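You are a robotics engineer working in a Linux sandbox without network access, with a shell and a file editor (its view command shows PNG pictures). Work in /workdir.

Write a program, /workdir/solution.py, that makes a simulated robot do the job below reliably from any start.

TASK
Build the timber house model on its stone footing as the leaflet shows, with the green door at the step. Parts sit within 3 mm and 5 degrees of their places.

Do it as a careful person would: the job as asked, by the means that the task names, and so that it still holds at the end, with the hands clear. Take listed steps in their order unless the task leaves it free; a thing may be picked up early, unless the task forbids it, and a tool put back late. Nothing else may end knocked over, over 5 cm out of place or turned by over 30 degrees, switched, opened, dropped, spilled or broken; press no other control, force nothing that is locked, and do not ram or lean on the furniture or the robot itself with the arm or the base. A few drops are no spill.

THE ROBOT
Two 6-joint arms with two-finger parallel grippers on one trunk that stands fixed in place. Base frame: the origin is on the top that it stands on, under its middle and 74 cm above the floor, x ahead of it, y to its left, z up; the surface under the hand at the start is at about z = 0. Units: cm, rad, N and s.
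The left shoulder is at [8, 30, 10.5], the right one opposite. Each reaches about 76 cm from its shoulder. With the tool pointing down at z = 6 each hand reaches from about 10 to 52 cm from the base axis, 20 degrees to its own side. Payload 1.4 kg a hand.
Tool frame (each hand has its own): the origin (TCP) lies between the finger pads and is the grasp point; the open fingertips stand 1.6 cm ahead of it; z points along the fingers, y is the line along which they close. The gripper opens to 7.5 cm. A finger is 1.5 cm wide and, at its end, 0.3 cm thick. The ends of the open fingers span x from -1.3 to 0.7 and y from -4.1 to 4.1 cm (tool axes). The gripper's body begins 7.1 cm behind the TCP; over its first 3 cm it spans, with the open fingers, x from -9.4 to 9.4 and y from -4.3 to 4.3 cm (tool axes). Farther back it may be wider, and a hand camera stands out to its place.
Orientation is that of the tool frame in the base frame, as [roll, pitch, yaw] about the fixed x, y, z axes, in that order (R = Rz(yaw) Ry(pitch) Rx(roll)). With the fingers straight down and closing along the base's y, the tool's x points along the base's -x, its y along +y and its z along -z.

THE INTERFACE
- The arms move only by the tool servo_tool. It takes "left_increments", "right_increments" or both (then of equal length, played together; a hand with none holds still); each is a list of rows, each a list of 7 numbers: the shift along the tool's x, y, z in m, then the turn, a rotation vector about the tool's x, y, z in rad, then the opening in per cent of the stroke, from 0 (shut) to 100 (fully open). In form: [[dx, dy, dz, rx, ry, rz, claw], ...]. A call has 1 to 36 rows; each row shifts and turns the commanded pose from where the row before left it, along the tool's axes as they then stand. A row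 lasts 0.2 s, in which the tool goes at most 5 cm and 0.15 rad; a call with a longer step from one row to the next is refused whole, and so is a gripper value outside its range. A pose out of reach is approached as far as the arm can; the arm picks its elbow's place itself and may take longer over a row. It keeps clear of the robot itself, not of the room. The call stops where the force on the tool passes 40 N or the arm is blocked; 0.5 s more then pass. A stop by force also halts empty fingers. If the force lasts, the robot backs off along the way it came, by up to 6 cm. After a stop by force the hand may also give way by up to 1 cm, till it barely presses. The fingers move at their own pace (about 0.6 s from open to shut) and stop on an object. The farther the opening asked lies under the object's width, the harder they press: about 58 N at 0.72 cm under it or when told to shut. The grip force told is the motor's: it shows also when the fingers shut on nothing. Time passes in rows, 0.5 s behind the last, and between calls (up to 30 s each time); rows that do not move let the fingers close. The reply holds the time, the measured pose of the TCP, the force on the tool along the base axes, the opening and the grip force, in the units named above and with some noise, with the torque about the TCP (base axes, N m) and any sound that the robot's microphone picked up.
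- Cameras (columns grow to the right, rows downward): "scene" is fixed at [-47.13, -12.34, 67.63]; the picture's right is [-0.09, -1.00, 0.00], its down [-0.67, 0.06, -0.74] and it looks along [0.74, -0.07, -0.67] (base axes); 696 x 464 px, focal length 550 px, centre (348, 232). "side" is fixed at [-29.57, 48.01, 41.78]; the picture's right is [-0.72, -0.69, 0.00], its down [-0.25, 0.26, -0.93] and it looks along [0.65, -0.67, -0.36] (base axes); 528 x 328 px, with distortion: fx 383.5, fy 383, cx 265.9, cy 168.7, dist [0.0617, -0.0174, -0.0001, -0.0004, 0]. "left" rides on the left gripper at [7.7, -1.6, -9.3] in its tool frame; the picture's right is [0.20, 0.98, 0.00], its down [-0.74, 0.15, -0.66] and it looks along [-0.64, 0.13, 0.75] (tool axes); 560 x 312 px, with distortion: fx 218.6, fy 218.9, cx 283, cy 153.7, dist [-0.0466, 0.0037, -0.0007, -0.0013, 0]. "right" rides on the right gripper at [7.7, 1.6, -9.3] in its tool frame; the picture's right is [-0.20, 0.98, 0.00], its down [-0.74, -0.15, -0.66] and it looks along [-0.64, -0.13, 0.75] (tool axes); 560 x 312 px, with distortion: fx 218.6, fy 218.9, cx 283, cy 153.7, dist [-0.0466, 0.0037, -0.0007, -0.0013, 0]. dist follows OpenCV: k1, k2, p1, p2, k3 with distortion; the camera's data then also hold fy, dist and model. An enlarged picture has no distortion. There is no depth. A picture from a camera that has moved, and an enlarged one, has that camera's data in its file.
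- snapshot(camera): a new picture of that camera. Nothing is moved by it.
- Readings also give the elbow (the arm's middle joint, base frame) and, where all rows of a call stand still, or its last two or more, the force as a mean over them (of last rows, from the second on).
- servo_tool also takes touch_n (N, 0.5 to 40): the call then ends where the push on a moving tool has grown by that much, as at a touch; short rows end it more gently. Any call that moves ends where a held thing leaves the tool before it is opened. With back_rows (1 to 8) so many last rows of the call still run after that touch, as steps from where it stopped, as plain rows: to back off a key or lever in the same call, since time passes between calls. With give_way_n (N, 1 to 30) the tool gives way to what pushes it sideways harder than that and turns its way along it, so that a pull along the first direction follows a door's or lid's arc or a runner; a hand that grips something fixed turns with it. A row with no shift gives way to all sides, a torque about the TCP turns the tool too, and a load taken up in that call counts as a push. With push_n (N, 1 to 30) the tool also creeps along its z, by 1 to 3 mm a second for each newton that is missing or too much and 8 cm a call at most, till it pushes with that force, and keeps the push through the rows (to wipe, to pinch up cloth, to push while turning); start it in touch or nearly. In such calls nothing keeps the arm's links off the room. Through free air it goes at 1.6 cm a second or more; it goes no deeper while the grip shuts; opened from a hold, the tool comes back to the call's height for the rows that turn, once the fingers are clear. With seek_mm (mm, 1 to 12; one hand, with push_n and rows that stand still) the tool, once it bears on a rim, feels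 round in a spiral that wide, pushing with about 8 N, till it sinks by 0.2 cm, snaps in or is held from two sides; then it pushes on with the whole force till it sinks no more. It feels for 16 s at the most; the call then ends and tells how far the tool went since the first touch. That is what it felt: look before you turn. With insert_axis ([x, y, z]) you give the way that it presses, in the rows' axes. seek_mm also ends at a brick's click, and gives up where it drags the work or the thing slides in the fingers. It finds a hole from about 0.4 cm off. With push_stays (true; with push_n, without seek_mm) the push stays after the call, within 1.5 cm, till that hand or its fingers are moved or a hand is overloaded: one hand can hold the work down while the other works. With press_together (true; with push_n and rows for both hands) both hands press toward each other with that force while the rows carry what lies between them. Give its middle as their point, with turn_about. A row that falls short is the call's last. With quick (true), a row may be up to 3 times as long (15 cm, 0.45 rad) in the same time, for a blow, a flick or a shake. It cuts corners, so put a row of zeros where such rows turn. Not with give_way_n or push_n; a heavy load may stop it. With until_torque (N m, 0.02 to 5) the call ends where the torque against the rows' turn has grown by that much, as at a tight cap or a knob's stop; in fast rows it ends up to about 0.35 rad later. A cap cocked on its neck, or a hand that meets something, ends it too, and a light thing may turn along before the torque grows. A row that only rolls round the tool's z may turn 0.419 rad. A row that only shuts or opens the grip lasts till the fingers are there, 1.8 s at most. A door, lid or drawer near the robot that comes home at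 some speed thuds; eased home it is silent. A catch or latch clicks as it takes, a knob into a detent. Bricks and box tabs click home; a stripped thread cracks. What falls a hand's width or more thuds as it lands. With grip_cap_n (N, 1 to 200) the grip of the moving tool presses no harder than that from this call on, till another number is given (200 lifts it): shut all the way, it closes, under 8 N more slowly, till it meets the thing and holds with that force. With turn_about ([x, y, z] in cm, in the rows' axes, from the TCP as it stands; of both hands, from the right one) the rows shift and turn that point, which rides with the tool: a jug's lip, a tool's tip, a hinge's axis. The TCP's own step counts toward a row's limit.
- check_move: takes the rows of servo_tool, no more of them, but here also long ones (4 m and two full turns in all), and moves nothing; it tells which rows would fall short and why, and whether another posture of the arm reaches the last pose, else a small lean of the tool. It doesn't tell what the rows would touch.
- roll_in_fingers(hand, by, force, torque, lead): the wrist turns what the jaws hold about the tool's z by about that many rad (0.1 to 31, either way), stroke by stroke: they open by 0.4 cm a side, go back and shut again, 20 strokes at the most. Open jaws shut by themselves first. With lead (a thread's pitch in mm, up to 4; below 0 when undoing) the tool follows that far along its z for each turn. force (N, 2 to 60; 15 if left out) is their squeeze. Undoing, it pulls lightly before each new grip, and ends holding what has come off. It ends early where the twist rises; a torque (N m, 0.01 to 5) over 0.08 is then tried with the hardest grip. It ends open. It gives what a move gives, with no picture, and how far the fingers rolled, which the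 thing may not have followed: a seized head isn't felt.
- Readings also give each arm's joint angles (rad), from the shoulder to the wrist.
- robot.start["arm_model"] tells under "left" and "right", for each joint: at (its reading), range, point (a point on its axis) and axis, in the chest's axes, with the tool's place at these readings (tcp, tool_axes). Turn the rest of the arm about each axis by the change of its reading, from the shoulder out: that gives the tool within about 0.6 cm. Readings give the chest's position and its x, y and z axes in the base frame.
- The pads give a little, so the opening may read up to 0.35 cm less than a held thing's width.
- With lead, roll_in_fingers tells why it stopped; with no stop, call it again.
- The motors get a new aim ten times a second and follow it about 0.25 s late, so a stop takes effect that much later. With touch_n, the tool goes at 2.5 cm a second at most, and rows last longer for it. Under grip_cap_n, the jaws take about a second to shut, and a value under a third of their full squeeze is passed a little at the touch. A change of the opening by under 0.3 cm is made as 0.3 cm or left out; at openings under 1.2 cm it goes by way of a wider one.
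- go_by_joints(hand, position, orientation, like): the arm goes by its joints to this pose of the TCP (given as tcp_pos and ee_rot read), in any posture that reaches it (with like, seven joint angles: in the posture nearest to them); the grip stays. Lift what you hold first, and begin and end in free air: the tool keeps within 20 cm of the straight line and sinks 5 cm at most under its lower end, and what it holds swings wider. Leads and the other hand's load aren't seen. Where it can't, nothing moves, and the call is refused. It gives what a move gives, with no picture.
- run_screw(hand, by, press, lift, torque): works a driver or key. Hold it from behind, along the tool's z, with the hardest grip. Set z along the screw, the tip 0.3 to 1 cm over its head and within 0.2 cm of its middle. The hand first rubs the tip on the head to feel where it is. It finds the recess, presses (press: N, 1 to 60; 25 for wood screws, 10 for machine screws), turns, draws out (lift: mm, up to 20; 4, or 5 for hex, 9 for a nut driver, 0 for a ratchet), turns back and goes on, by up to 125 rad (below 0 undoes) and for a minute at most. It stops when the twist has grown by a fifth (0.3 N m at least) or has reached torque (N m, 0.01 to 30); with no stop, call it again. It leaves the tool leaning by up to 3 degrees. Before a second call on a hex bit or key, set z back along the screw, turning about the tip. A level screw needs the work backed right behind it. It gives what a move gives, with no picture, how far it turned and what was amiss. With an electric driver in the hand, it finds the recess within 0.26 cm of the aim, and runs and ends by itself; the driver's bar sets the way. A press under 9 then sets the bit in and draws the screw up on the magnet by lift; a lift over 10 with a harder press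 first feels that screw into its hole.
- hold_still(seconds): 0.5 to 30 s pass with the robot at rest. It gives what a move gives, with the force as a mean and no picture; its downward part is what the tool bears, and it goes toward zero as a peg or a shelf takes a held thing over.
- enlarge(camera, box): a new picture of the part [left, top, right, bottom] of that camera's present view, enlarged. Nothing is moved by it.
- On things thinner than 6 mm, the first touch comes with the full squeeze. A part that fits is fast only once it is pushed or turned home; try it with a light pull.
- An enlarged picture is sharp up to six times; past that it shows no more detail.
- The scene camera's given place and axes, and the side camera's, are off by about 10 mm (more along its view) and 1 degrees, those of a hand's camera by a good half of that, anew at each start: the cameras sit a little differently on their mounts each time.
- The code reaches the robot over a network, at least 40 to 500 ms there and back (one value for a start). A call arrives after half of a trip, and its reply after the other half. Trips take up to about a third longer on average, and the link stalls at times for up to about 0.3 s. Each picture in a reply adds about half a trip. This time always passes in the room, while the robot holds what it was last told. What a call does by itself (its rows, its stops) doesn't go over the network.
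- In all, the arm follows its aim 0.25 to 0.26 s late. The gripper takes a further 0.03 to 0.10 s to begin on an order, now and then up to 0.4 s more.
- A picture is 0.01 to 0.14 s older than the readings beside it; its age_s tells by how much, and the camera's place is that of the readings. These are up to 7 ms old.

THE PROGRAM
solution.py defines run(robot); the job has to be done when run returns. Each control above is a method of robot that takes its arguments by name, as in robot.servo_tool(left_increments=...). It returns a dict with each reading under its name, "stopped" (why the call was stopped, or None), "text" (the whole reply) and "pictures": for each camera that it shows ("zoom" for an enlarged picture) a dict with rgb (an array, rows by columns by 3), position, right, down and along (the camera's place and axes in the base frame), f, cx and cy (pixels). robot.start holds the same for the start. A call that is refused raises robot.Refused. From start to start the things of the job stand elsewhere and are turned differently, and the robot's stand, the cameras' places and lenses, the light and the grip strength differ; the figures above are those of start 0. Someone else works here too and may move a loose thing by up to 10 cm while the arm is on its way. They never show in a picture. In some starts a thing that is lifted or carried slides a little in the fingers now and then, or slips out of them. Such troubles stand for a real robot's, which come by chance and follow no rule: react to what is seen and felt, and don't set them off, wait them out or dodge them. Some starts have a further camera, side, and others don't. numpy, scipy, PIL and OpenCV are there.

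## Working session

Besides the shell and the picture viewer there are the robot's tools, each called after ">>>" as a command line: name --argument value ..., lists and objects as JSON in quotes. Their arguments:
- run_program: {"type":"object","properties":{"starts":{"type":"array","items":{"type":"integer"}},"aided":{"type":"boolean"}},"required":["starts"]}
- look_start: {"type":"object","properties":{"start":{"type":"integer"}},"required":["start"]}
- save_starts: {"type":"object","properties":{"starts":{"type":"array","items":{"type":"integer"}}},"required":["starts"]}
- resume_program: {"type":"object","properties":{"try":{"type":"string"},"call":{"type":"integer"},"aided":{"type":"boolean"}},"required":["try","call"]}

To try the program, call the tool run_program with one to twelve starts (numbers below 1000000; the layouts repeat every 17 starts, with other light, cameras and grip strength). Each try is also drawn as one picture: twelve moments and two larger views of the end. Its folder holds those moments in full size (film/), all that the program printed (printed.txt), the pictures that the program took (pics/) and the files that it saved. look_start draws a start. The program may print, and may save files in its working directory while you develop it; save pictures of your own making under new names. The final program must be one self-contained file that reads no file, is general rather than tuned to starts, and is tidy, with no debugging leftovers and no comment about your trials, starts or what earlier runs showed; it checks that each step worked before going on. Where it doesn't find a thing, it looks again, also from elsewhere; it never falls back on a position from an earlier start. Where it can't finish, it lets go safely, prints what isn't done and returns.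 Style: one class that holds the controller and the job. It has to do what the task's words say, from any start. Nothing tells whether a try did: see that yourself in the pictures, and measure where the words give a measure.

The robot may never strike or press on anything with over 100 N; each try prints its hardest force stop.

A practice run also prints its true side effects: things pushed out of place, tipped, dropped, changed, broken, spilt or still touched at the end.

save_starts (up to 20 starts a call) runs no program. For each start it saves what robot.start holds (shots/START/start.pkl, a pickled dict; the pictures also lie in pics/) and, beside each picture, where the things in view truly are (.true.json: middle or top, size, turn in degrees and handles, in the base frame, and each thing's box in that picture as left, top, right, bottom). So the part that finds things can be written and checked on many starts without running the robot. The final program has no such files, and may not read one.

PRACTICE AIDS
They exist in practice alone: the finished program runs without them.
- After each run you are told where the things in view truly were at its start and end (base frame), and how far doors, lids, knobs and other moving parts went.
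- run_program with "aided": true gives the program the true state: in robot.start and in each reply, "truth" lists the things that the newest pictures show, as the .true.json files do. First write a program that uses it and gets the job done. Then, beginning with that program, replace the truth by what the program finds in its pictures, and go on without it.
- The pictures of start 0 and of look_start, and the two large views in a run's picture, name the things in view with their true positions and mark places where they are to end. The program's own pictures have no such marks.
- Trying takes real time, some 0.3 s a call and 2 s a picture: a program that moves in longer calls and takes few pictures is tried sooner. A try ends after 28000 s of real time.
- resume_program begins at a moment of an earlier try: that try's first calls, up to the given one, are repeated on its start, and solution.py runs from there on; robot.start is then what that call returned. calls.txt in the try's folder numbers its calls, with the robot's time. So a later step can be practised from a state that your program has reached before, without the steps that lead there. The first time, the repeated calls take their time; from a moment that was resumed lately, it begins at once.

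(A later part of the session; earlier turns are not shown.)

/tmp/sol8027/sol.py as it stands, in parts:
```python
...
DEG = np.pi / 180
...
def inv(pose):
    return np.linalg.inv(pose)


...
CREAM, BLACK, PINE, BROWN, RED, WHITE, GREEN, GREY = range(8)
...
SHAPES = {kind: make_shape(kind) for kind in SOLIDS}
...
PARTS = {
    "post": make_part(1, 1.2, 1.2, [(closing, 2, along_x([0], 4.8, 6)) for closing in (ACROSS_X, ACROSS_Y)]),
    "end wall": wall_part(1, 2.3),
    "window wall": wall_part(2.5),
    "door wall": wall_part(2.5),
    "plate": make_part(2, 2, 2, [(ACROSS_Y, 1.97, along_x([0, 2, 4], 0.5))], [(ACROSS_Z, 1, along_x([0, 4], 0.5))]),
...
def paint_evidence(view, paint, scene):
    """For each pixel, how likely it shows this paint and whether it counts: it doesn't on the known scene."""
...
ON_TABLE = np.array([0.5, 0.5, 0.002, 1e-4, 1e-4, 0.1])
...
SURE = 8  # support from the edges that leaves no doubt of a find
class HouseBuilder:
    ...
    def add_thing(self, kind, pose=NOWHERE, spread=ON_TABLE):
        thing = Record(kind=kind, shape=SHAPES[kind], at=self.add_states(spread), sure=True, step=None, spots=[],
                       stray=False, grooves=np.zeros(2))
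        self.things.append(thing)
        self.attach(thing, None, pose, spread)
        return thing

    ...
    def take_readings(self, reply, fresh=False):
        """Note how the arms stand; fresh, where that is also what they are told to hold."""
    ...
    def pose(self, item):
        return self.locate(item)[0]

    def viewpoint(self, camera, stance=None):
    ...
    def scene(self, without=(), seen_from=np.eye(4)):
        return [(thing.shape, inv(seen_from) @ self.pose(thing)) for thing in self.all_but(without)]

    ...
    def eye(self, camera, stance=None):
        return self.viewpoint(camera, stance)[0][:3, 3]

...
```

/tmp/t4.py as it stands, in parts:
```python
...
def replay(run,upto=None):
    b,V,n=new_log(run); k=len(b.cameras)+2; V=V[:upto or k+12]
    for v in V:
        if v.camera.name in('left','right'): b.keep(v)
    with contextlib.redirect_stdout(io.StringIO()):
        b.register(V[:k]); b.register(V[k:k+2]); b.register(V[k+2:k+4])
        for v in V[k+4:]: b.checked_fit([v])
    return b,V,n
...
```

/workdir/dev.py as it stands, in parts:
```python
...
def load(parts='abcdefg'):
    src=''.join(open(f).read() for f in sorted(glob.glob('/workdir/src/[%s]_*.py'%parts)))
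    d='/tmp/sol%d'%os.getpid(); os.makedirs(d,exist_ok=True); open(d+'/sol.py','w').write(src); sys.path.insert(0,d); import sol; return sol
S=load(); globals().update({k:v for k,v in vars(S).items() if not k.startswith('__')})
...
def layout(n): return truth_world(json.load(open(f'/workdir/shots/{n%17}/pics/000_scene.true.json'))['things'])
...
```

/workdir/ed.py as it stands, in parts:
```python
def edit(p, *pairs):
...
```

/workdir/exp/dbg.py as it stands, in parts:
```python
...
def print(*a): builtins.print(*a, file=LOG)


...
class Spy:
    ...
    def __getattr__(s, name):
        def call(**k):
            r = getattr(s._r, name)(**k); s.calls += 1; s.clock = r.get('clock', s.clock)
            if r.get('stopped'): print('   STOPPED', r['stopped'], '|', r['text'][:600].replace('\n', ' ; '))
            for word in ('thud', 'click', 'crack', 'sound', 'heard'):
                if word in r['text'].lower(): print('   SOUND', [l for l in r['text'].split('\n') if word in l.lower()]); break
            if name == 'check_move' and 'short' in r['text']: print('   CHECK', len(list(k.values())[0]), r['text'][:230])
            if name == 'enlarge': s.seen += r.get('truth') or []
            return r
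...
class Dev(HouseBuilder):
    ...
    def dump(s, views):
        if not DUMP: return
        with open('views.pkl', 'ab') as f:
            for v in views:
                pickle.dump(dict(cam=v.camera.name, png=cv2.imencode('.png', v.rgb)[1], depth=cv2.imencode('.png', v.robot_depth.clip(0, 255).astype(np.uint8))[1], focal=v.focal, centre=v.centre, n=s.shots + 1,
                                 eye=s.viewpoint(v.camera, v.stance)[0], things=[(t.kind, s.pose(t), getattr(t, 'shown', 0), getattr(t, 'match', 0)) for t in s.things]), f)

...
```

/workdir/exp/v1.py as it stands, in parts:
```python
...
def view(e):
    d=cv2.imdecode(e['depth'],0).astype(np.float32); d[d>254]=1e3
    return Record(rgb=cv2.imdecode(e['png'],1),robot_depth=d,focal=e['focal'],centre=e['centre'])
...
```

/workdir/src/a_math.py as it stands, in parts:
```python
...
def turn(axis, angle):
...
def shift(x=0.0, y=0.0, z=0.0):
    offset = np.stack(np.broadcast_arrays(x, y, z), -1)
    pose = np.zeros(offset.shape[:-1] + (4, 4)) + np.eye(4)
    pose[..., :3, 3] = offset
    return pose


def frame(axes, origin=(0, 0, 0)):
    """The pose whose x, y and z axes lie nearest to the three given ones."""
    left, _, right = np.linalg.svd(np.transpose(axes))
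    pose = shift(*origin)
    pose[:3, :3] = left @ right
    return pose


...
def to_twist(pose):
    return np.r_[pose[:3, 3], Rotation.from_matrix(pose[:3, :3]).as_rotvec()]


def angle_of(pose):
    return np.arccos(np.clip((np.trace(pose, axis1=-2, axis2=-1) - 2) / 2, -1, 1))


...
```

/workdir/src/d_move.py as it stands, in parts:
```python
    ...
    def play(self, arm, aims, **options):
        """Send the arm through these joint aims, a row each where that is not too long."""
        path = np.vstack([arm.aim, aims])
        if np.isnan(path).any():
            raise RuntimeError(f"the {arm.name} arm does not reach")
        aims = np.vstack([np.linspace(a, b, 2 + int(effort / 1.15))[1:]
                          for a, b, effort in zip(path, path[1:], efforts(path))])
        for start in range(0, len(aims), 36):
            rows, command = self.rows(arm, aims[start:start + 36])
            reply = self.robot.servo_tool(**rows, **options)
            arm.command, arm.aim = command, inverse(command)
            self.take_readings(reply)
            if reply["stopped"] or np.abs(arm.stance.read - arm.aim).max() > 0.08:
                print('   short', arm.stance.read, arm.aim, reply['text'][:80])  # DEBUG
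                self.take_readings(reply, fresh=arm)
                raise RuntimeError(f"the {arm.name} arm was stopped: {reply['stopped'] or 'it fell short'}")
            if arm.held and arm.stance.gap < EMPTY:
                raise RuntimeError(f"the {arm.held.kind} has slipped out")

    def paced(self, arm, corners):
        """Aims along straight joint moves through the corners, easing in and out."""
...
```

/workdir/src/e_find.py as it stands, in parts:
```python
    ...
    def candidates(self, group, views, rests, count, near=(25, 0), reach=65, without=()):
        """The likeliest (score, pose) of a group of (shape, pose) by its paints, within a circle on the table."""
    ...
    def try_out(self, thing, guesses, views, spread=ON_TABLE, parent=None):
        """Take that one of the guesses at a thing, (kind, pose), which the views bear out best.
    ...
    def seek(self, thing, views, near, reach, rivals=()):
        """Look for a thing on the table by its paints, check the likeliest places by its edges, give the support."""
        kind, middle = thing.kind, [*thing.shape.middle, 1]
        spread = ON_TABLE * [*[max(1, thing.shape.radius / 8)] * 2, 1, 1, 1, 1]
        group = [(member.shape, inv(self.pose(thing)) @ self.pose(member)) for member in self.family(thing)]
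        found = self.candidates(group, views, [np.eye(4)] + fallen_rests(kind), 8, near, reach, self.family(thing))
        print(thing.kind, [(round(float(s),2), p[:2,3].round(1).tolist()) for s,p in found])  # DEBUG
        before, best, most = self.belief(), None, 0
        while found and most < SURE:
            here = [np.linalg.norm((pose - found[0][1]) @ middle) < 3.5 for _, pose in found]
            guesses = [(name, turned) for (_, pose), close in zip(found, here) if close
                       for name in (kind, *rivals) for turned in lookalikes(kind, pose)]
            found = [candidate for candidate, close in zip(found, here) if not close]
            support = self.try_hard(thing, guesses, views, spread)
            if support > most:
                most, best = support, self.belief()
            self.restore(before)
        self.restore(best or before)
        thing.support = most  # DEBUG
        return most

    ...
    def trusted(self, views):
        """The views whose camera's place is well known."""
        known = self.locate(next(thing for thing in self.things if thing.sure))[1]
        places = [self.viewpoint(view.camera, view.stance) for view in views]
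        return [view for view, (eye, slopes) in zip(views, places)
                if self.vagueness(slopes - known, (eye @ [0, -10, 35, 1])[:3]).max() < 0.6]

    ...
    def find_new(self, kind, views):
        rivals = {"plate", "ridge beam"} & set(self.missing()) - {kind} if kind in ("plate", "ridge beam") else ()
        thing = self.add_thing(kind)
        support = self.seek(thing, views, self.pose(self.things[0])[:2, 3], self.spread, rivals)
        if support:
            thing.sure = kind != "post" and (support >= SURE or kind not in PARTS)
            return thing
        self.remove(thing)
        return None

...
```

>>> run_program --starts '[0]'

```text
start 0: the program ran to its end; ended at 34 s after 19 calls; force stops 0; side effects: none; picture: runs/028_start0/film.png
truly, at the start (base frame, cm): stone footing middle [26.8, -14.1, 1.3], turned -40.0 degrees; corner post middle [10.8, -15.2, 4.9], turned -28.0 degrees; corner post middle [-7.4, -19.5, 1.0], turned -59.0 degrees; corner post middle [7.3, -8.6, 4.9], turned -19.0 degrees; corner post middle [-8.7, -7.5, 4.9], turned 81.0 degrees; window wall middle [10.4, 6.6, 3.9], turned 48.0 degrees; end wall middle [14.5, 3.0, 3.9], turned 48.0 degrees; end wall middle [6.3, 10.3, 3.9], turned 48.0 degrees; door wall middle [2.2, 13.9, 3.9], turned 48.0 degrees; wall plate middle [28.9, -37.5, 0.5], turned -29.0 degrees; wall plate middle [21.3, -38.1, 0.5], turned -46.0 degrees; gable middle [43.3, -21.4, 2.3], turned -50.0 degrees; gable middle [48.3, -27.3, 2.3], turned -39.0 degrees; ridge beam middle [40.3, -34.9, 2.6], turned -48.0 degrees; roof middle [67.1, -28.9, 3.2], turned -39.0 degrees; chimney middle [44.1, -47.4, 1.5], turned -79.0 degrees
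truly, at the end (base frame, cm): stone footing middle [26.8, -14.1, 1.3], turned -40.0 degrees; corner post middle [10.8, -15.2, 4.9], turned -28.0 degrees; corner post middle [-7.4, -19.5, 1.0], turned -59.0 degrees; corner post middle [7.3, -8.6, 4.9], turned -19.0 degrees; corner post middle [-8.7, -7.5, 4.9], turned 81.0 degrees; window wall middle [10.4, 6.6, 3.9], turned 48.0 degrees; end wall middle [14.5, 3.0, 3.9], turned 48.0 degrees; end wall middle [6.3, 10.3, 3.9], turned 48.0 degrees; door wall middle [2.2, 13.9, 3.9], turned 48.0 degrees; wall plate middle [28.9, -37.5, 0.5], turned -29.0 degrees; wall plate middle [21.3, -38.1, 0.5], turned -46.0 degrees; gable middle [43.3, -21.4, 2.3], turned -50.0 degrees; gable middle [48.3, -27.3, 2.3], turned -39.0 degrees; ridge beam middle [40.3, -34.9, 2.6], turned -48.0 degrees; roof middle [67.1, -28.9, 3.2], turned -39.0 degrees; chimney middle [44.1, -47.4, 1.5], turned -79.0 degrees
15.07] [-3.136, -0.008, 3.14] [0.4, -0.3, 0.8] | None | ["left joints allow a turn about the tool's z of: [2.269, -2.094]"]
gbj [24.71, 44.87, 11.97] [3.138, -0.007, 3.141] None []
zero [24.74, 44.9, 11.98] [3.136, -0.007, -3.14] [-1.9, -0.5, -1.1] | None | ["left joints allow a turn about the tool's z of: [1.396, -2.793]"]
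down [24.99, 45.19, 1.6] [3.132, 0.0, 3.14] [0.7, 1.3, 22.5] | None | ["left joints allow a turn about the tool's z of: [1.396, -2.793]"]
zero [24.99, 45.19, 1.6] [3.132, 0.0, 3.14] [0.7, 0.7, 23.2] | None | ["left joints allow a turn about the tool's z of: [1.396, -2.793]"]
up5 [24.77, 45.01, 3.64] [-3.138, -0.017, -3.142] [0.4, 0.7, 0.7] | None | ["left joints allow a turn about the tool's z of: [1.396, -2.793]"]
up5 [24.96, 45.04, 8.6] [-3.14, -0.015, 3.14] [-0.2, -0.6, -0.7] | None | ["left joints allow a turn about the tool's z of: [1.396, -2.793]"]
touch [24.75, 44.97, 1.74] [3.136, -0.007, 3.14] [0.3, -0.1, 0.4] | stopped in row 10 (left hand): the force on the tool changed by as much as was asked; the commanded pose now lies on the row's line, as far along as the tool got | ["left joints allow a turn about the tool's z of: [1.396, -2.793]", "stopped in row 10 (left hand): the force on the tool changed by as much as was asked; the commanded pose now lies on the row's line, as far along as the tool got"]
zero [24.78, 44.96, 1.73] [3.138, -0.007, 3.14] [-0.4, 0.0, 1.0] | None | ["left joints allow a turn about the tool's z of: [1.396, -2.793]"]
up5 [24.76, 44.9, 6.16] [-3.142, -0.012, 3.14] [0.3, 1.2, -0.3] | None | ["left joints allow a turn about the tool's z of: [1.396, -2.793]"]
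up5 [24.75, 44.87, 11.28] [-3.142, -0.011, 3.142] [0.6, -0.7, -1.0] | None | ["left joints allow a turn about the tool's z of: [1.396, -2.793]"]
toward own base [13.5, 36.42, 11.62] [3.134, 0.005, 3.14] [0.7, 1.7, 0.4] | None | ["left hand out of reach, approached as far as the arm can: row 6 (row 6: the arm would meet the robot's body; short by 0.4 cm and 0.0 rad)", "left joints allow a turn about the tool's z of: [0.0, -0.349]"]
zero [13.49, 36.41, 11.62] [3.134, 0.005, 3.14] [1.1, 0.3, 0.7] | None | ["left joints allow a turn about the tool's z of: [0.0, -0.349]"]
away [16.91, 39.15, 11.44] [3.141, -0.011, 3.141] [-1.6, -0.3, -1.9] | None | ["left joints allow a turn about the tool's z of: [1.571, -2.967]"]
away [21.01, 41.99, 11.54] [3.14, -0.007, -3.14] [-1.1, -0.6, -1.3] | None | ["left joints allow a turn about the tool's z of: [1.571, -2.793]"]
```

```bash
cd /workdir && head -6 runs/028_start0/printed.txt | cut -c1-500
```

```text
up [39.68, 29.56, 15.07] [-3.136, -0.007, 3.141] [-0.8, -0.8, 0.1] | None | ['left hand out of reach, approached as far as the arm can: row 1 (row 1: joint 4 at its end (1 is at the shoulder); short by 0.8 cm and 0.0 rad)', "left joints allow a turn about the tool's z of: [2.094, -2.094]"]
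far [40.06, 29.64, 14.89] [-3.136, -0.009, -3.14] [-2.2, -0.2, -0.4] | None | ['left hand out of reach, approached as far as the arm can: row 1 (row 1: joint 4 at its end (1 is at the shoulder); short by 3.4 cm and 0.0 rad)', "left joints allow a turn about the tool's z of: [2.094, -2.094]"]
zero [40.05, 29.59, 14.9] [-3.136, -0.009, 3.141] [-0.5, -0.3, 0.5] | None | ["left joints allow a turn about the tool's z of: [2.094, -2.094]"]
back8 [32.19, 29.72, 15.02] [-3.137, -0.016, -3.141] [0.7, -0.1, 0.3] | None | ["left joints allow a turn about the tool's z of: [2.094, -2.094]"]
back8 [24.32, 29.65, 15.07] [-3.136, -0.008, 3.14] [0.4, -0.3, 0.8] | None | ["left joints allow a turn about the tool's z of: [2.269, -2.094]"]
gbj [24.71, 44.87, 11.97] [3.138, -0.007, 3.141] None []
```

```bash
cd /workdir
python3 - <<'EOF'
from ed import edit
edit('src/d_move.py', (("            self.take_readings(reply)\n            if reply[\"stopped\"] or np.abs", "            if arm.held and arm.stance.gap < EMPTY"),
'''            self.take_readings(reply)
            short = np.abs(arm.stance.read - arm.aim).max() > 0.08
            if reply["stopped"] or "out of reach" in reply["text"]:  # the robot then holds the pose it got to
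                print('   short', arm.stance.read, arm.aim, reply['text'][-330:].split('\\n')[-2:])  # DEBUG
                self.take_readings(reply, fresh=arm)
            if reply["stopped"] or short:
                raise RuntimeError(f"the {arm.name} arm was stopped: {reply['stopped'] or 'it fell short'}")
'''))
edit('exp/dbg.py', ("            if name == 'enlarge': s.seen", "            if name == 'servo_tool' and 'out of reach' in r['text']: print('   REACH', [l for l in r['text'].split('\\n') if 'out of reach' in l])\n            if name == 'enlarge': s.seen"))
edit('src/d_move.py', ("print('   short', arm.stance.read, arm.aim, reply['text'][-330:].split('\\n')[-2:])", "print('   short', arm.stance.read, arm.aim)"))
EOF
grep -A14 "^leaflet" runs/027_start1/log.txt | cut -c1-200 | head -40; cat exp/leaf.py; for r in runs/025_* runs/027_*; do echo $r $(grep FOUND $r/log.txt | grep -o "'leaflet', [^)]*") $(grep -A4 "^leaflet" $r/log.txt | grep -o "(.*\[(.*)\])" | head -3| tr '\n' ' ' | cut -c1-150); done
```

```text
leaflet [(0.27, [65.9, 24.8]), (0.27, [67.4, 36.6]), (0.2, [-6.6, 23.3]), (0.19, [18.6, 47.0]), (0.19, [61.5, 57.4]), (0.08, [3.8, -16.6]), (0.07, [24.5, -18.1])]
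       [65.9 24.8  0. ] (0.5, [(34.2, 0.46)])
       [67.4 36.6  0. ] (-3.9, [(38.6, 0.35)])
       [-6.6 23.3  0. ] (1.1, [(4.8, 0.67)])
          (1.2, [(4.9, 0.69)])
       [18.6 47.   0. ] (-6.0, [(16.7, 0.09)])
       [61.5 57.4  0. ] (-4.1, [(30.8, 0.32)])
       [  3.8 -16.6   0. ] (-11.9, [(33.7, 0.1)])
       [ 24.5 -18.1   0. ] (-14.2, [(35.6, 0.05)])
full rack [(0.22, [37.9, 38.6]), (0.18, [35.4, 34.1]), (0.13, [39.8, 43.6]), (0.12, [43.0, 48.1]), (0.12, [33.5, 29.1]), (0.11, [39.2, 29.7]), (0.1, [32.9, -8.2]), (0.09, [36.7, 1.9])]
       [37.9 38.6  0. ] (58.6, [(171.2, 0.79)])
          (60.2, [(173.3, 0.8)])
gable [(0.44, [37.9, -0.9]), (0.43, [37.9, -2.8]), (0.39, [36.3, -9.1]), (0.39, [37.1, -7.3]), (0.17, [20.7, 21.9]), (0.17, [24.3, 40.7]), (0.16, [31.5, 57.9]), (0.16, [17.1, 35.9])]
       [37.9 -0.9  0. ] (22.2, [(60.5, 0.82)])
gable [(0.39, [37.1, -7.3]), (0.39, [36.4, -9.1]), (0.17, [20.7, 21.9]), (0.17, [24.3, 40.7]), (0.16, [31.5, 57.9]), (0.16, [17.1, 35.9]), (0.15, [20.7, 24.6]), (0.15, [30.3, 58.6])]
--
leaflet [(0.1, [-7.7, 14.9])]
       [-7.7 14.9  0. ] (-0.0, [(5.8, 0.44)])
   study leaflet 3 [] 0.0
   seek dump 3
leaflet [(0.1, [-4.7, 14.9])]
       [-4.7 14.9  0. ] (-1.5, [(23.2, 0.39)])
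   seek dump 4
leaflet [(0.14, [-7.7, 37.0]), (0.12, [-19.6, 29.6])]
       [-7.7 37.   0. ] (-14.6, [(40.8, 0.09)])
       [-19.6  29.6   0. ] (-4.6, [(26.1, 0.27)])
   seek dump 5
leaflet [(0.13, [-7.3, 36.0]), (0.11, [-19.1, 36.0]), (0.1, [7.5, 27.1])]
       [-7.3 36.   0. ] (-17.9, [(62.7, 0.16)])
       [-19.1  36.    0. ] (-4.9, [(23.9, 0.24)])
       [ 7.5 27.1  0. ] (-22.5, [(74.5, 0.15)])
   -> False [-7.5 22.4 -0. ] [ 0. -0.  1.]
PLAN plate pick left 5.8 [ 23.8 -12.8   0. ] direct  
   doubt [('leaflet', 22, 0.09)]
      [d14 c216] err [ 0.07 -0.04  0.  ] yaw -0 tilt 0.0/0
   hover 25.8 0.96
      [d15 c217] err [ 0.06 -0.04  0.  ] yaw -0 tilt 0.0/0
   hover 27.1 0.97
      steered 0.07 [ 1. -8. 12. -9.  0.  6.]
      [d16 c219] err [ 0.06 -0.04  0.  ] yaw -0 tilt 0.0/0
from cad0 import *
import sys,json,glob; sys.path.insert(0,'..'); from mont import mont
out=[]
for f in sorted(glob.glob('../shots/*/pics/*.true.json')):
    th=json.load(open(f))['things']
    for t in th:
        if t['name'] not in MK: print(f,t)
runs/025_start51 'leaflet', [49.1, 0.5] (86.5, [(176.2, 0.94)]) (67.4, [(190.1, 0.8)])
runs/025_start52 'leaflet', [59.7, 15.1] (-32.2, [(154.7, 0.24)]) (74.2, [(182.7, 0.86)]) (66.2, [(190.4, 0.8)])
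runs/025_start55 (-11.0, [(65.6, 0.28)]) (68.8, [(164.4, 0.87)]) (31.1, [(106.2, 0.74)])
runs/025_start56 'leaflet', [57.4, 12.4] (-30.7, [(125.4, 0.21)]) (72.0, [(178.5, 0.85)]) (49.8, [(147.7, 0.79)])
runs/025_start57 'leaflet', [60.4, 14.4] (-25.2, [(134.9, 0.26)]) (-20.3, [(121.1, 0.28)]) (58.8, [(166.0, 0.8)])
runs/025_start58 (-30.1, [(84.0, 0.09)]) (72.1, [(178.3, 0.85)]) (49.7, [(164.3, 0.75)])
runs/025_start60 'leaflet', [59.5, 18.1] (93.4, [(210.3, 0.89)]) (-2.3, [(25.8, 0.36)]) (-2.1, [(24.2, 0.36)])
runs/025_start61 'leaflet', [59.2, 14.5] (-17.0, [(110.0, 0.3)]) (-23.4, [(112.5, 0.24)]) (-21.2, [(61.0, 0.1)])
runs/025_start62 'leaflet', [60.3, 10.1] (83.0, [(187.2, 0.89)]) (46.4, [(141.2, 0.78)]) (48.9, [(141.2, 0.8)])
runs/025_start63 'leaflet', [60.0, 14.5] (-29.6, [(143.9, 0.24)]) (80.5, [(173.9, 0.91)]) (58.9, [(171.8, 0.79)])
runs/025_start64 'leaflet', [57.8, 13.5] (-43.0, [(131.3, 0.12)]) (-27.9, [(107.2, 0.19)]) (69.0, [(165.6, 0.87)])
runs/025_start67 'leaflet', [58.7, 12.5] (-46.5, [(182.4, 0.2)]) (-29.6, [(128.4, 0.22)]) (-39.3, [(127.9, 0.14)])
runs/027_start1 'leaflet', [-7.4, 22.4] (0.5, [(34.2, 0.46)]) (-3.9, [(38.6, 0.35)]) (1.1, [(4.8, 0.67)])
runs/027_start10 'leaflet', [59.4, 13.7] (-18.9, [(103.0, 0.27)]) (60.5, [(125.4, 0.93)]) (38.7, [(170.9, 0.68)])
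runs/027_start13 'leaflet', [58.7, 13.6] (66.3, [(132.9, 0.95)]) (44.0, [(135.3, 0.78)]) (44.9, [(135.4, 0.78)])
runs/027_start15 'leaflet', [60.7, -7.4] (72.6, [(148.8, 0.94)]) (64.7, [(164.9, 0.84)])
runs/027_start3 'leaflet', [58.2, 20.9] (66.5, [(137.0, 0.94)]) (44.0, [(127.5, 0.8)]) (45.6, [(132.1, 0.79)])
runs/027_start5 'leaflet', [57.4, 12.7] (75.9, [(151.1, 0.95)]) (35.4, [(106.2, 0.78)]) (35.3, [(104.2, 0.79)])
runs/027_start7 'leaflet', [58.5, 16.1] (-7.9, [(41.6, 0.26)]) (-1.3, [(29.1, 0.4)]) (-25.2, [(76.9, 0.12)])
runs/027_start8 'leaflet', [60.1, 14.6] (63.3, [(130.9, 0.93)]) (41.1, [(119.3, 0.79)]) (42.2, [(120.5, 0.8)])
```

```bash
cd /workdir && cat > /tmp/l1.py <<'EOF'
from dev import *
sys.path.insert(0,'/tmp'); from t4 import replay
import io,contextlib
run=sys.argv[1]
b,V,n=replay(run); T=b.trusted(V); print(len(V),len(T))
print([(k,P[:2,3].round(1),round(np.arctan2(P[1,0],P[0,0])/DEG)) for k,P in layout(n) if k in('leaflet','footing')], b.pose(b.things[0])[:2,3])
ims=[]
for v in T:
    e=paint_evidence(v,WHITE,b.scene(seen_from=b.viewpoint(v.camera,v.stance)[0]))[...,0]
    a=cv2.resize(v.rgb[...,::-1],(280,156)); c=cv2.resize(np.uint8(255*e),(280,156))
    ims.append(np.vstack([a,np.dstack([c]*3)]))
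ims+=[0*ims[0]]*(-len(ims)%6)
cv2.imwrite('v/a.png',np.vstack([np.hstack(ims[k:k+6]) for k in range(0,len(ims),6)]))
EOF
./py /tmp/l1.py 027_start1
```

```text
18 16
[('footing', array([39. , 16.9]), -84)] [39.07 16.47]
```

View /workdir/v/a.png

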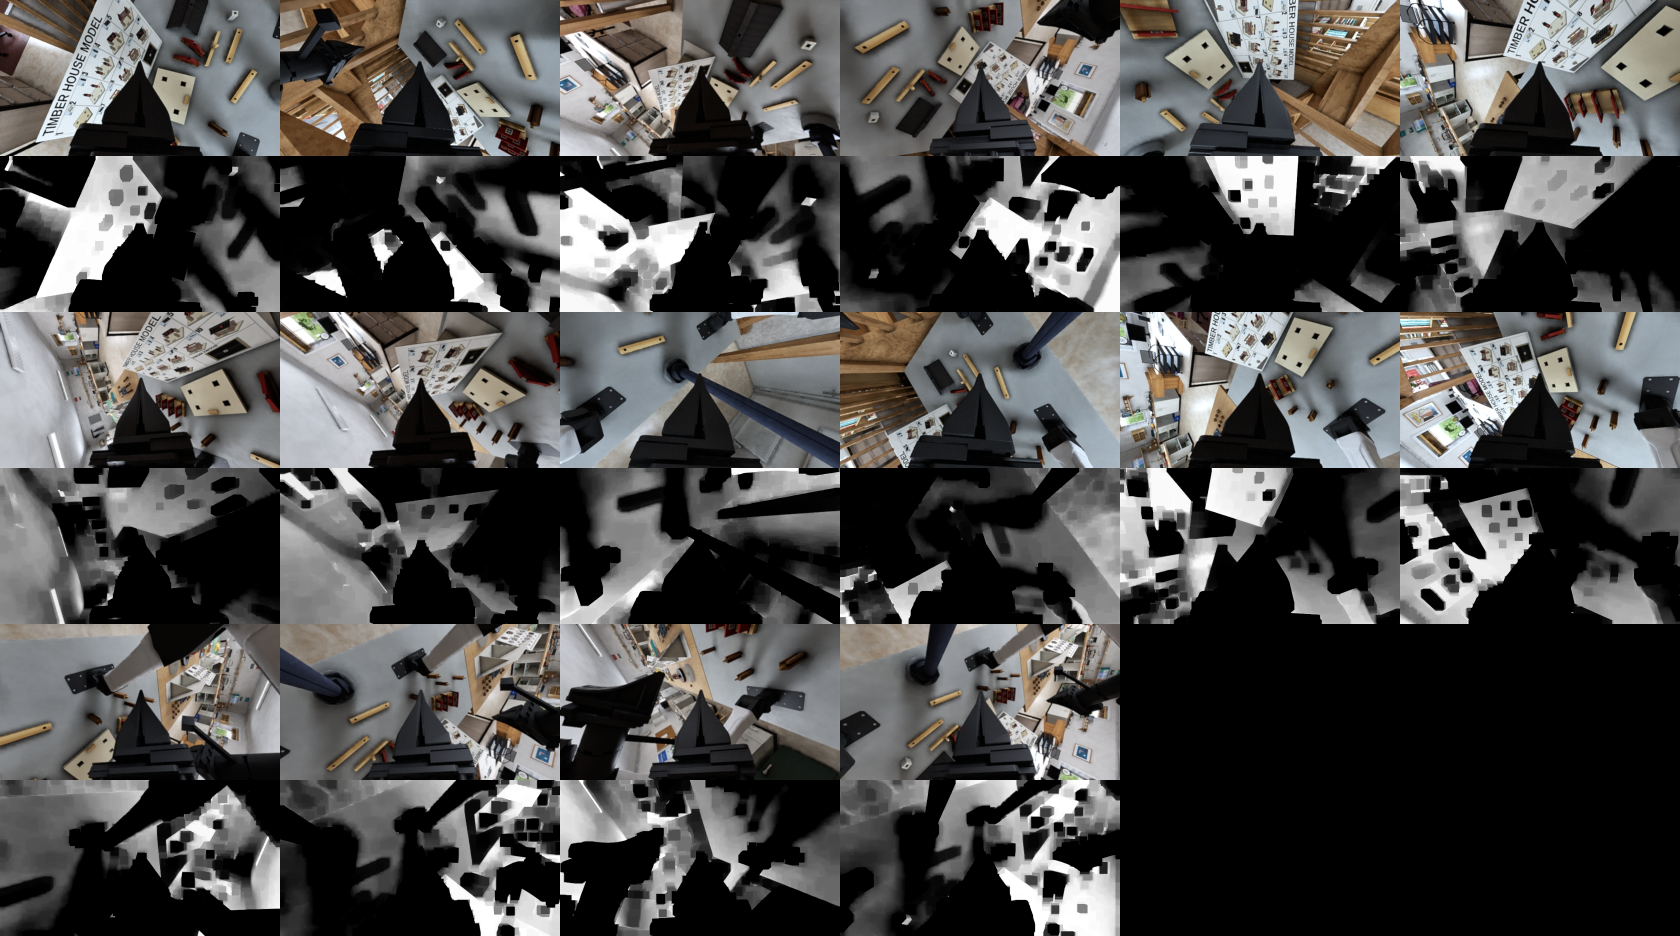

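```bash
cd /workdir && cat > /tmp/l2.py <<'EOF'
from dev import *
sys.path.insert(0,'/tmp'); from t4 import replay
import io,contextlib,re
os.makedirs('/tmp/rp',exist_ok=True)
for run in sys.argv[1:]:
    t=time.time()
    try: b,V,n=replay(run)
    except Exception as e: print(run,'ERR',e); continue
    with contextlib.redirect_stdout(io.StringIO()):
        for kind in ('roof','plate','plate','ridge beam'): b.find_new(kind,b.trusted(V))
    b.robot=None
    pickle.dump((vars(b),V,n),open('/tmp/rp/%s.pkl'%run,'wb')); print(run,len(V),len(b.trusted(V)),round(time.time()-t),flush=True)
EOF
ls runs | grep -E "^0(18|22|25|27)" > /tmp/rl.txt; wc -l /tmp/rl.txt; (./py /tmp/l2.py $(sed -n '1~2p' /tmp/rl.txt) > /tmp/o1.txt 2>&1 &  ./py /tmp/l2.py $(sed -n '2~2p' /tmp/rl.txt) > /tmp/o2.txt 2>&1; wait); cat /tmp/o1.txt /tmp/o2.txt | tr '\n' ';'; du -sh /tmp/rp; df -h /tmp /workdir | tail -2
```

```text
30 /tmp/rl.txt
018_start14 18 16 20;018_start17 18 17 20;018_start3 18 16 21;022_start11 18 17 21;022_start17 18 17 15;025_start51 18 16 17;025_start55 18 16 22;025_start57 18 16 19;025_start60 18 17 22;025_start62 18 17 23;025_start64 18 16 26;027_start1 18 16 25;027_start13 18 18 24;027_start3 18 16 24;027_start7 18 17 23;018_start15 18 17 23;018_start2 18 16 21;018_start8 18 17 19;022_start14 18 16 21;022_start2 18 16 17;025_start52 18 17 22;025_start56 18 17 21;025_start58 18 17 21;025_start61 18 17 23;025_start63 18 16 23;025_start67 18 17 23;027_start10 18 18 29;027_start15 18 17 23;027_start5 18 17 24;027_start8 18 17 24;751M	/tmp/rp
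/dev/vda        252G   12G   70G  15% /
/dev/vda        252G   12G   70G  15% /
```

```bash
cd /workdir && cat > /tmp/l3.py <<'EOF'
from dev import *
import io,contextlib,re
def get(run):
    d,V,n=pickle.load(open('/tmp/rp/%s.pkl'%run,'rb')); b=HouseBuilder.__new__(HouseBuilder); vars(b).update(d)
    for t in b.things: t.shape=SHAPES[t.kind]
    return b,V,n
if __name__=='__main__':
  for run in sys.argv[1:]:
    b,V,n=get(run); T=b.trusted(V); t=b.add_thing('leaflet'); F=b.pose(b.things[0])
    c=b.candidates([(t.shape,np.eye(4))],T,[np.eye(4)],8,F[:2,3],49,[t])
    lay=frame([[0,-1,0],[1,0,0],[0,0,1]]) if n%17 not in (0,14) else F
    G=[('leaflet',shift(*F[:3,3])@frame(lay[:3,:3].T)@shift(x,y)) for x in (-5,0,5) for y in (22,26)]
    o=b.try_out(t,G,T,ON_TABLE*[5,5,1,1,1,1.5])
    P=t.local; pickle.dump(P,open('/tmp/rp/%s.leaf'%run,'wb'))
    L=inv(F)@P
    print(run,o and round(o[0][0]),round(t.match,2),'local',L[:2,3].round(1),round(np.arctan2(L[1,0],L[0,0])/DEG),'cands',[(round(float(s),2),round(float(np.linalg.norm((p-P)[:2,3])),1)) for s,p in c[:5]],flush=True)
EOF
(./py /tmp/l3.py $(sed -n '1~2p' /tmp/rl.txt) > /tmp/o1.txt 2>&1 &  ./py /tmp/l3.py $(sed -n '2~2p' /tmp/rl.txt) > /tmp/o2.txt 2>&1; wait); cat /tmp/o1.txt /tmp/o2.txt
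```

```text
018_start14 50 0.96 local [ 7.2 21.1] -11 cands [(0.33, 1.3), (0.25, 14.2), (0.16, 57.7), (0.14, 59.5), (0.12, 62.3)]
018_start17 66 0.97 local [ 7.4 25.2] -3 cands [(0.35, 1.9), (0.15, 64.0), (0.1, 69.2), (0.1, 61.6), (0.07, 58.2)]
018_start3 85 0.95 local [-10.2  20.7] 13 cands [(0.3, 0.7), (0.29, 11.2), (0.28, 10.2), (0.18, 65.9), (0.17, 64.7)]
022_start11 67 0.93 local [-0.4 21.6] 10 cands [(0.27, 24.1), (0.22, 0.9), (0.16, 53.2), (0.16, 57.5), (0.16, 59.1)]
022_start17 61 0.98 local [ 7.4 25.2] -3 cands [(0.35, 1.9), (0.15, 61.3), (0.14, 68.8), (0.13, 63.1), (0.1, 47.4)]
025_start51 51 0.97 local [ 7.3 25.2] -3 cands [(0.31, 1.9), (0.16, 63.7), (0.15, 63.5), (0.14, 59.3), (0.11, 61.4)]
025_start55 51 0.91 local [ 0.6 21.4] -6 cands [(0.27, 25.4), (0.26, 1.2), (0.19, 69.8), (0.19, 68.5), (0.18, 58.9)]
025_start57 60 0.95 local [-7.3 21. ] 21 cands [(0.3, 28.4), (0.3, 14.6), (0.28, 2.5), (0.2, 42.2), (0.16, 68.8)]
025_start60 68 0.94 local [ 6.5 22.9] -24 cands [(0.3, 1.2), (0.26, 22.2), (0.2, 61.6), (0.2, 65.1), (0.18, 50.0)]
025_start62 64 0.92 local [-0.3 21.7] 10 cands [(0.28, 3.0), (0.27, 22.2), (0.24, 32.3), (0.17, 49.4), (0.16, 64.7)]
025_start64 60 0.95 local [ 0.8 21.8] 8 cands [(0.28, 24.9), (0.28, 1.1), (0.28, 12.9), (0.19, 43.9), (0.19, 69.9)]
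027_start1 55 0.88 local [ 3.1 20.7] -6 cands [(0.27, 11.4), (0.27, 1.2), (0.27, 22.9), (0.22, 67.7), (0.19, 42.6)]
027_start13 65 0.93 local [ 0.7 21.9] 8 cands [(0.27, 1.3), (0.16, 43.9), (0.16, 53.7), (0.15, 60.8), (0.15, 64.9)]
027_start3 67 0.93 local [-10.  21.] 13 cands [(0.31, 1.8), (0.28, 11.0), (0.21, 60.4), (0.21, 47.2), (0.21, 66.5)]
027_start7 56 0.92 local [ 1.3 25.6] -3 cands [(0.28, 26.4), (0.25, 3.2), (0.19, 50.8), (0.17, 23.2), (0.16, 41.0)]
018_start15 81 0.95 local [ 5.1 19.7] -1 cands [(0.27, 2.1), (0.25, 21.4), (0.23, 12.6), (0.17, 64.8), (0.14, 61.8)]
018_start2 49 0.92 local [ 2.5 26.8] -9 cands [(0.31, 25.2), (0.29, 0.6), (0.19, 51.2), (0.19, 45.7), (0.19, 41.9)]
018_start8 65 0.93 local [ 2.4 23.1] -5 cands [(0.28, 16.4), (0.27, 1.2), (0.19, 68.6), (0.18, 59.8), (0.16, 44.9)]
022_start14 49 0.91 local [ 7.2 21.1] -11 cands [(0.33, 1.3), (0.26, 14.3), (0.21, 17.5), (0.19, 26.3), (0.16, 55.7)]
022_start2 40 0.94 local [ 2.5 26.8] -9 cands [(0.3, 2.0), (0.27, 19.8), (0.27, 16.1), (0.24, 18.8), (0.21, 71.6)]
025_start52 66 0.96 local [ 3.3 20.8] -7 cands [(0.29, 13.4), (0.29, 1.2), (0.18, 36.9), (0.18, 67.9), (0.18, 55.6)]
025_start56 61 0.95 local [-2.  21.6] 3 cands [(0.29, 1.4), (0.29, 14.8), (0.19, 35.0), (0.18, 61.8), (0.17, 49.7)]
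025_start58 57 0.9 local [ 1.2 25.5] -3 cands [(0.25, 24.8), (0.25, 18.1), (0.24, 2.5), (0.2, 51.3), (0.2, 59.1)]
025_start61 59 0.9 local [14.4 19.6] -33 cands [(0.29, 26.4), (0.19, 52.5), (0.18, 43.9), (0.17, 27.1), (0.15, 45.5)]
025_start63 58 0.9 local [-1.6 19.8] 5 cands [(0.29, 17.6), (0.28, 1.7), (0.17, 67.4), (0.17, 51.3), (0.16, 43.0)]
025_start67 58 0.93 local [ 5.2 22.4] -5 cands [(0.3, 21.0), (0.27, 6.4), (0.2, 43.8), (0.18, 63.5), (0.17, 71.8)]
027_start10 64 0.93 local [14.5 19.5] -34 cands [(0.27, 21.3), (0.26, 0.7), (0.2, 54.8), (0.18, 45.9), (0.16, 65.6)]
027_start15 71 0.93 local [ 5.2 19.8] -1 cands [(0.28, 2.2), (0.25, 11.4), (0.24, 18.7), (0.16, 67.9), (0.15, 50.8)]
027_start5 71 0.96 local [-1.9 21.6] 3 cands [(0.31, 1.5), (0.3, 19.5), (0.28, 29.3), (0.22, 52.8), (0.2, 36.8)]
027_start8 65 0.93 local [ 2.4 23.1] -5 cands [(0.29, 1.2), (0.29, 22.3), (0.19, 48.2), (0.17, 66.4), (0.16, 62.0)]
```

```bash
cd /workdir && cat > /tmp/l4.py <<'EOF'
from dev import *
sys.path.insert(0,'/tmp'); from l3 import get
base=S.paint_evidence
def variant(mode):
    def pe(view,paint,scene):
        ev=base(view,paint,scene)
        if paint!=WHITE or mode==0: return ev
        g=view.rgb.mean(-1).astype(np.float32); k=np.ones((9,9))
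        closed=cv2.morphologyEx(g,cv2.MORPH_CLOSE,k)
        speck=((closed-g)>0.2*closed+6).astype(np.float32)*(ev[...,0]>0.2)
        dens=cv2.blur(speck,(21,21))
        if mode==1: ev[...,0]=np.minimum(ev[...,0]/0.5,1)*np.minimum(dens/0.08,1)
        if mode==2: ev[...,0]=np.clip((ev[...,0]-0.3)/0.2,0,1)*np.minimum(dens/0.05,1)
        if mode==3: ev[...,0]=np.minimum(ev[...,0]/0.55,1)
        if mode==4: ev[...,0]=np.clip((ev[...,0]-0.3)/0.2,0,1)
        return ev
    return pe
for run in sys.argv[1:]:
    b,V,n=get(run); T=b.trusted(V); t=b.add_thing('leaflet'); F=b.pose(b.things[0]); P=pickle.load(open('/tmp/rp/%s.leaf'%run,'rb')); out=[]
    for mode in (0,1,2,3,4):
        S.paint_evidence=variant(mode)
        c=b.candidates([(t.shape,np.eye(4))],T,[np.eye(4)],8,F[:2,3],49,[t])
        e=[(s,np.linalg.norm((p-P)[:2,3]),angle_of(inv(p)@P)/DEG) for s,p in c]
        good=[x for x in e if x[1]<7]; bad=[x[0] for x in e if x[1]>=7]
        out.append('%.2f/%.2f %.1f %3.0f'%(good[0][0],max(bad+[0]),good[0][1],good[0][2]) if good else '-----MISSING-----')
    print(run.ljust(12),' | '.join(out),flush=True)
EOF
(./py /tmp/l4.py $(sed -n '1~2p' /tmp/rl.txt) > /tmp/o1.txt 2>&1 &  ./py /tmp/l4.py $(sed -n '2~2p' /tmp/rl.txt) > /tmp/o2.txt 2>&1; wait); cat /tmp/o1.txt /tmp/o2.txt
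```

```text
018_start14  0.33/0.25 1.3   2 | 0.41/0.29 1.3   2 | 0.41/0.29 1.3   2 | 0.37/0.28 1.3   2 | 0.40/0.25 1.3   2
018_start17  0.35/0.15 1.9   2 | 0.41/0.32 1.9   2 | 0.41/0.32 1.9   2 | 0.38/0.27 1.3   2 | 0.39/0.26 1.9   2
018_start3   0.30/0.29 0.7   2 | 0.36/0.16 1.5   2 | 0.35/0.28 1.5   2 | 0.36/0.32 0.7   2 | 0.36/0.32 0.7   2
022_start11  0.22/0.27 0.9   0 | 0.29/0.29 0.9 173 | 0.29/0.29 0.9 173 | 0.29/0.31 0.9   0 | 0.28/0.30 0.9 173
022_start17  0.35/0.15 1.9   2 | 0.40/0.33 1.9   2 | 0.41/0.33 1.9   2 | 0.37/0.27 1.3   2 | 0.39/0.31 1.3   2
025_start51  0.31/0.16 1.9   6 | 0.38/0.31 1.9   2 | 0.37/0.31 1.9   2 | 0.35/0.26 1.9   6 | 0.35/0.28 1.9   2
025_start55  0.26/0.27 1.2 169 | 0.34/0.30 2.5   4 | 0.34/0.31 1.2 169 | 0.34/0.32 3.9 176 | 0.34/0.33 2.5 176
025_start57  0.28/0.30 2.5 172 | 0.35/0.31 2.5 172 | 0.36/0.33 2.5 172 | 0.34/0.34 0.9 172 | 0.35/0.34 1.5 172
025_start60  0.30/0.26 1.2   1 | 0.34/0.29 1.2   1 | 0.33/0.29 1.2   1 | 0.34/0.30 1.2   1 | 0.34/0.29 1.2   1
025_start62  0.28/0.27 3.0 165 | 0.35/0.27 2.3 165 | 0.35/0.29 3.0 165 | 0.33/0.28 0.9   0 | 0.34/0.27 0.9   0
025_start64  0.28/0.28 1.1 179 | 0.34/0.30 2.5   1 | 0.34/0.31 1.3 179 | 0.34/0.32 2.5 179 | 0.34/0.32 1.1 179
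027_start1   0.27/0.27 1.2 174 | 0.34/0.31 3.2 179 | 0.35/0.31 2.2 179 | 0.35/0.33 2.2 174 | 0.35/0.33 2.2 174
027_start13  0.27/0.16 1.3   1 | 0.34/0.18 1.3   1 | 0.32/0.18 2.1 166 | 0.34/0.25 1.3   1 | 0.33/0.23 2.0 166
027_start3   0.31/0.28 1.8 175 | 0.36/0.25 2.8 170 | 0.36/0.25 2.8 170 | 0.35/0.35 4.1 170 | 0.35/0.35 2.8 178
027_start7   0.25/0.28 3.2   8 | 0.28/0.30 4.4   8 | 0.29/0.32 2.5 179 | 0.31/0.31 3.2   8 | 0.31/0.32 3.2   8
018_start15  0.27/0.25 2.1 173 | 0.37/0.33 4.0 180 | 0.37/0.32 2.7 173 | 0.37/0.32 3.6 180 | 0.37/0.32 2.1 173
018_start2   0.29/0.31 0.6 174 | 0.33/0.32 2.7   6 | 0.33/0.33 2.7   6 | 0.33/0.32 0.6 174 | 0.34/0.33 0.6 174
018_start8   0.27/0.28 1.2   0 | 0.32/0.30 1.9 173 | 0.32/0.22 0.5 173 | 0.33/0.32 1.2 173 | 0.33/0.31 0.5 173
022_start14  0.33/0.26 1.3   3 | 0.41/0.32 1.3   3 | 0.40/0.32 1.3   3 | 0.37/0.29 1.3   3 | 0.38/0.25 1.3   3
022_start2   0.30/0.27 2.0 166 | 0.35/0.31 2.6 174 | 0.35/0.31 2.6 174 | 0.34/0.31 2.0 174 | 0.35/0.33 0.6   1
025_start52  0.29/0.29 1.2   1 | 0.37/0.33 1.2   1 | 0.36/0.33 1.2   1 | 0.34/0.32 1.2   1 | 0.35/0.33 1.2   1
025_start56  0.29/0.29 1.4   1 | 0.36/0.30 1.4   1 | 0.35/0.19 2.5   6 | 0.34/0.30 1.4   1 | 0.34/0.27 1.4   1
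025_start58  0.24/0.25 2.5 173 | 0.31/0.28 1.4 173 | 0.32/0.28 1.4 173 | 0.31/0.30 2.5 173 | 0.31/0.29 2.5 173
025_start61  -----MISSING----- | -----MISSING----- | -----MISSING----- | -----MISSING----- | -----MISSING-----
025_start63  0.28/0.29 1.7 173 | 0.35/0.20 1.7 173 | 0.36/0.19 1.7 173 | 0.33/0.32 1.7 173 | 0.34/0.33 1.7 173
025_start67  0.27/0.30 6.4 144 | 0.35/0.30 1.0 167 | 0.35/0.31 2.5 174 | 0.34/0.32 3.1 174 | 0.34/0.32 2.5 167
027_start10  0.26/0.27 0.7 180 | 0.30/0.26 1.4 172 | 0.30/0.27 0.7 180 | 0.31/0.30 0.7 180 | 0.31/0.30 0.7 180
027_start15  0.28/0.25 2.2 180 | 0.38/0.32 2.2 180 | 0.39/0.30 2.2 180 | 0.37/0.33 3.7 173 | 0.37/0.33 2.2 180
027_start5   0.31/0.30 1.5   6 | 0.37/0.32 2.7   6 | 0.37/0.32 2.7   6 | 0.35/0.33 1.5   6 | 0.36/0.31 1.5   6
027_start8   0.29/0.29 1.2   0 | 0.33/0.31 2.2   0 | 0.33/0.31 1.2   0 | 0.34/0.32 1.2   0 | 0.35/0.32 1.2   0
```

```bash
cd /workdir && python3 - <<'EOF'
from ed import edit
edit('src/e_find.py',
("""        print(thing.kind, [(round(float(s),2), p[:2,3].round(1).tolist()) for s,p in found])  # DEBUG
""","""        print(thing.kind, [(round(float(s),2), p[:2,3].round(1).tolist()) for s,p in found])  # DEBUG
        if kind == "leaflet":  # white walls mislead; a leaflet is apt to stand near the work and face it
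            found += [(0, self.pose(self.things[0]) @ turn(2, bearing * DEG) @ shift(y=away))
                      for bearing in sorted(range(-90, 91, 10), key=abs) for away in (21, 26)]
"""),
("""        if support:
            thing.sure = kind != "post" and (support >= SURE or kind not in PARTS)
""","""        if support >= (1 if kind in PARTS else SURE):
            thing.sure = kind != "post" and support >= SURE
"""))
EOF
cat > /tmp/l5.py <<'EOF'
from dev import *
sys.path.insert(0,'/tmp'); from l3 import get
import io,contextlib
for run in sys.argv[1:]:
    b,V,n=get(run); T=b.trusted(V); P=pickle.load(open('/tmp/rp/%s.leaf'%run,'rb')); out=[]; t0=time.time()
    b.candidates=lambda *a: []
    with contextlib.redirect_stdout(io.StringIO()) as f: t=b.find_new('leaflet',T)
    print(run.ljust(12), t and (round(t.support), to_twist(inv(P)@t.local)[[0,1,5]].round(2)), f.getvalue().count('\n'), round(time.time()-t0),flush=True)
EOF
(./py /tmp/l5.py $(sed -n '1~2p' /tmp/rl.txt) > /tmp/o1.txt 2>&1 &  ./py /tmp/l5.py $(sed -n '2~2p' /tmp/rl.txt) > /tmp/o2.txt 2>&1; wait); cat /tmp/o1.txt /tmp/o2.txt
```

```text
018_start14  (51, array([ 0.03, -0.06, -0.  ])) 3 3
018_start17  (64, array([-0.01, -0.12,  0.  ])) 4 2
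018_start3   (38, array([ 9.23,  0.06, -0.  ])) 3 3
022_start11  (67, array([ 0.12, -0.01, -0.  ])) 2 1
022_start17  (61, array([ 0.01, -0.01, -0.  ])) 3 3
025_start51  (50, array([ 0.06, -0.  , -0.  ])) 3 3
025_start55  (50, array([-0.08, -0.1 ,  0.  ])) 2 0
025_start57  (60, array([ 0.19,  0.04, -0.  ])) 4 3
025_start60  (67, array([-0.11, -0.07,  0.  ])) 4 2
025_start62  (64, array([ 0.07, -0.  , -0.  ])) 2 1
025_start64  (59, array([ 0.04, -0.  , -0.  ])) 2 0
027_start1   (52, array([-0.18, -0.09,  0.  ])) 2 0
027_start13  (65, array([ 0.04, -0.  , -0.  ])) 2 0
027_start3   (33, array([ 8.9 , -0.35,  0.01])) 3 3
027_start7   (45, array([-0.11, -0.2 ,  0.01])) 2 0
018_start15  (79, array([-0.12, -0.05,  0.  ])) 2 0
018_start2   (49, array([-0.17, -0.19,  0.  ])) 2 1
018_start8   (64, array([ 0.01, -0.06,  0.  ])) 2 0
022_start14  (49, array([-0.08, -0.01,  0.  ])) 4 2
022_start2   (39, array([-0.24, -0.17,  0.  ])) 2 0
025_start52  (65, array([-0.21, -0.08,  0.  ])) 2 1
025_start56  (60, array([ 0.15,  0.02, -0.  ])) 2 0
025_start58  (57, array([ 0.  , -0.06,  0.  ])) 2 1
025_start61  (58, array([-0.04, -0.12,  0.  ])) 12 5
025_start63  (59, array([ 0.06,  0.02, -0.  ])) 2 0
025_start67  (57, array([-0.3 , -0.14,  0.01])) 2 0
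027_start10  (62, array([-0.17, -0.13,  0.  ])) 12 4
027_start15  (70, array([-0.21, -0.07,  0.  ])) 2 0
027_start5   (68, array([ 0.07,  0.01, -0.  ])) 2 0
027_start8   (63, array([-0.01, -0.07,  0.  ])) 2 0
```

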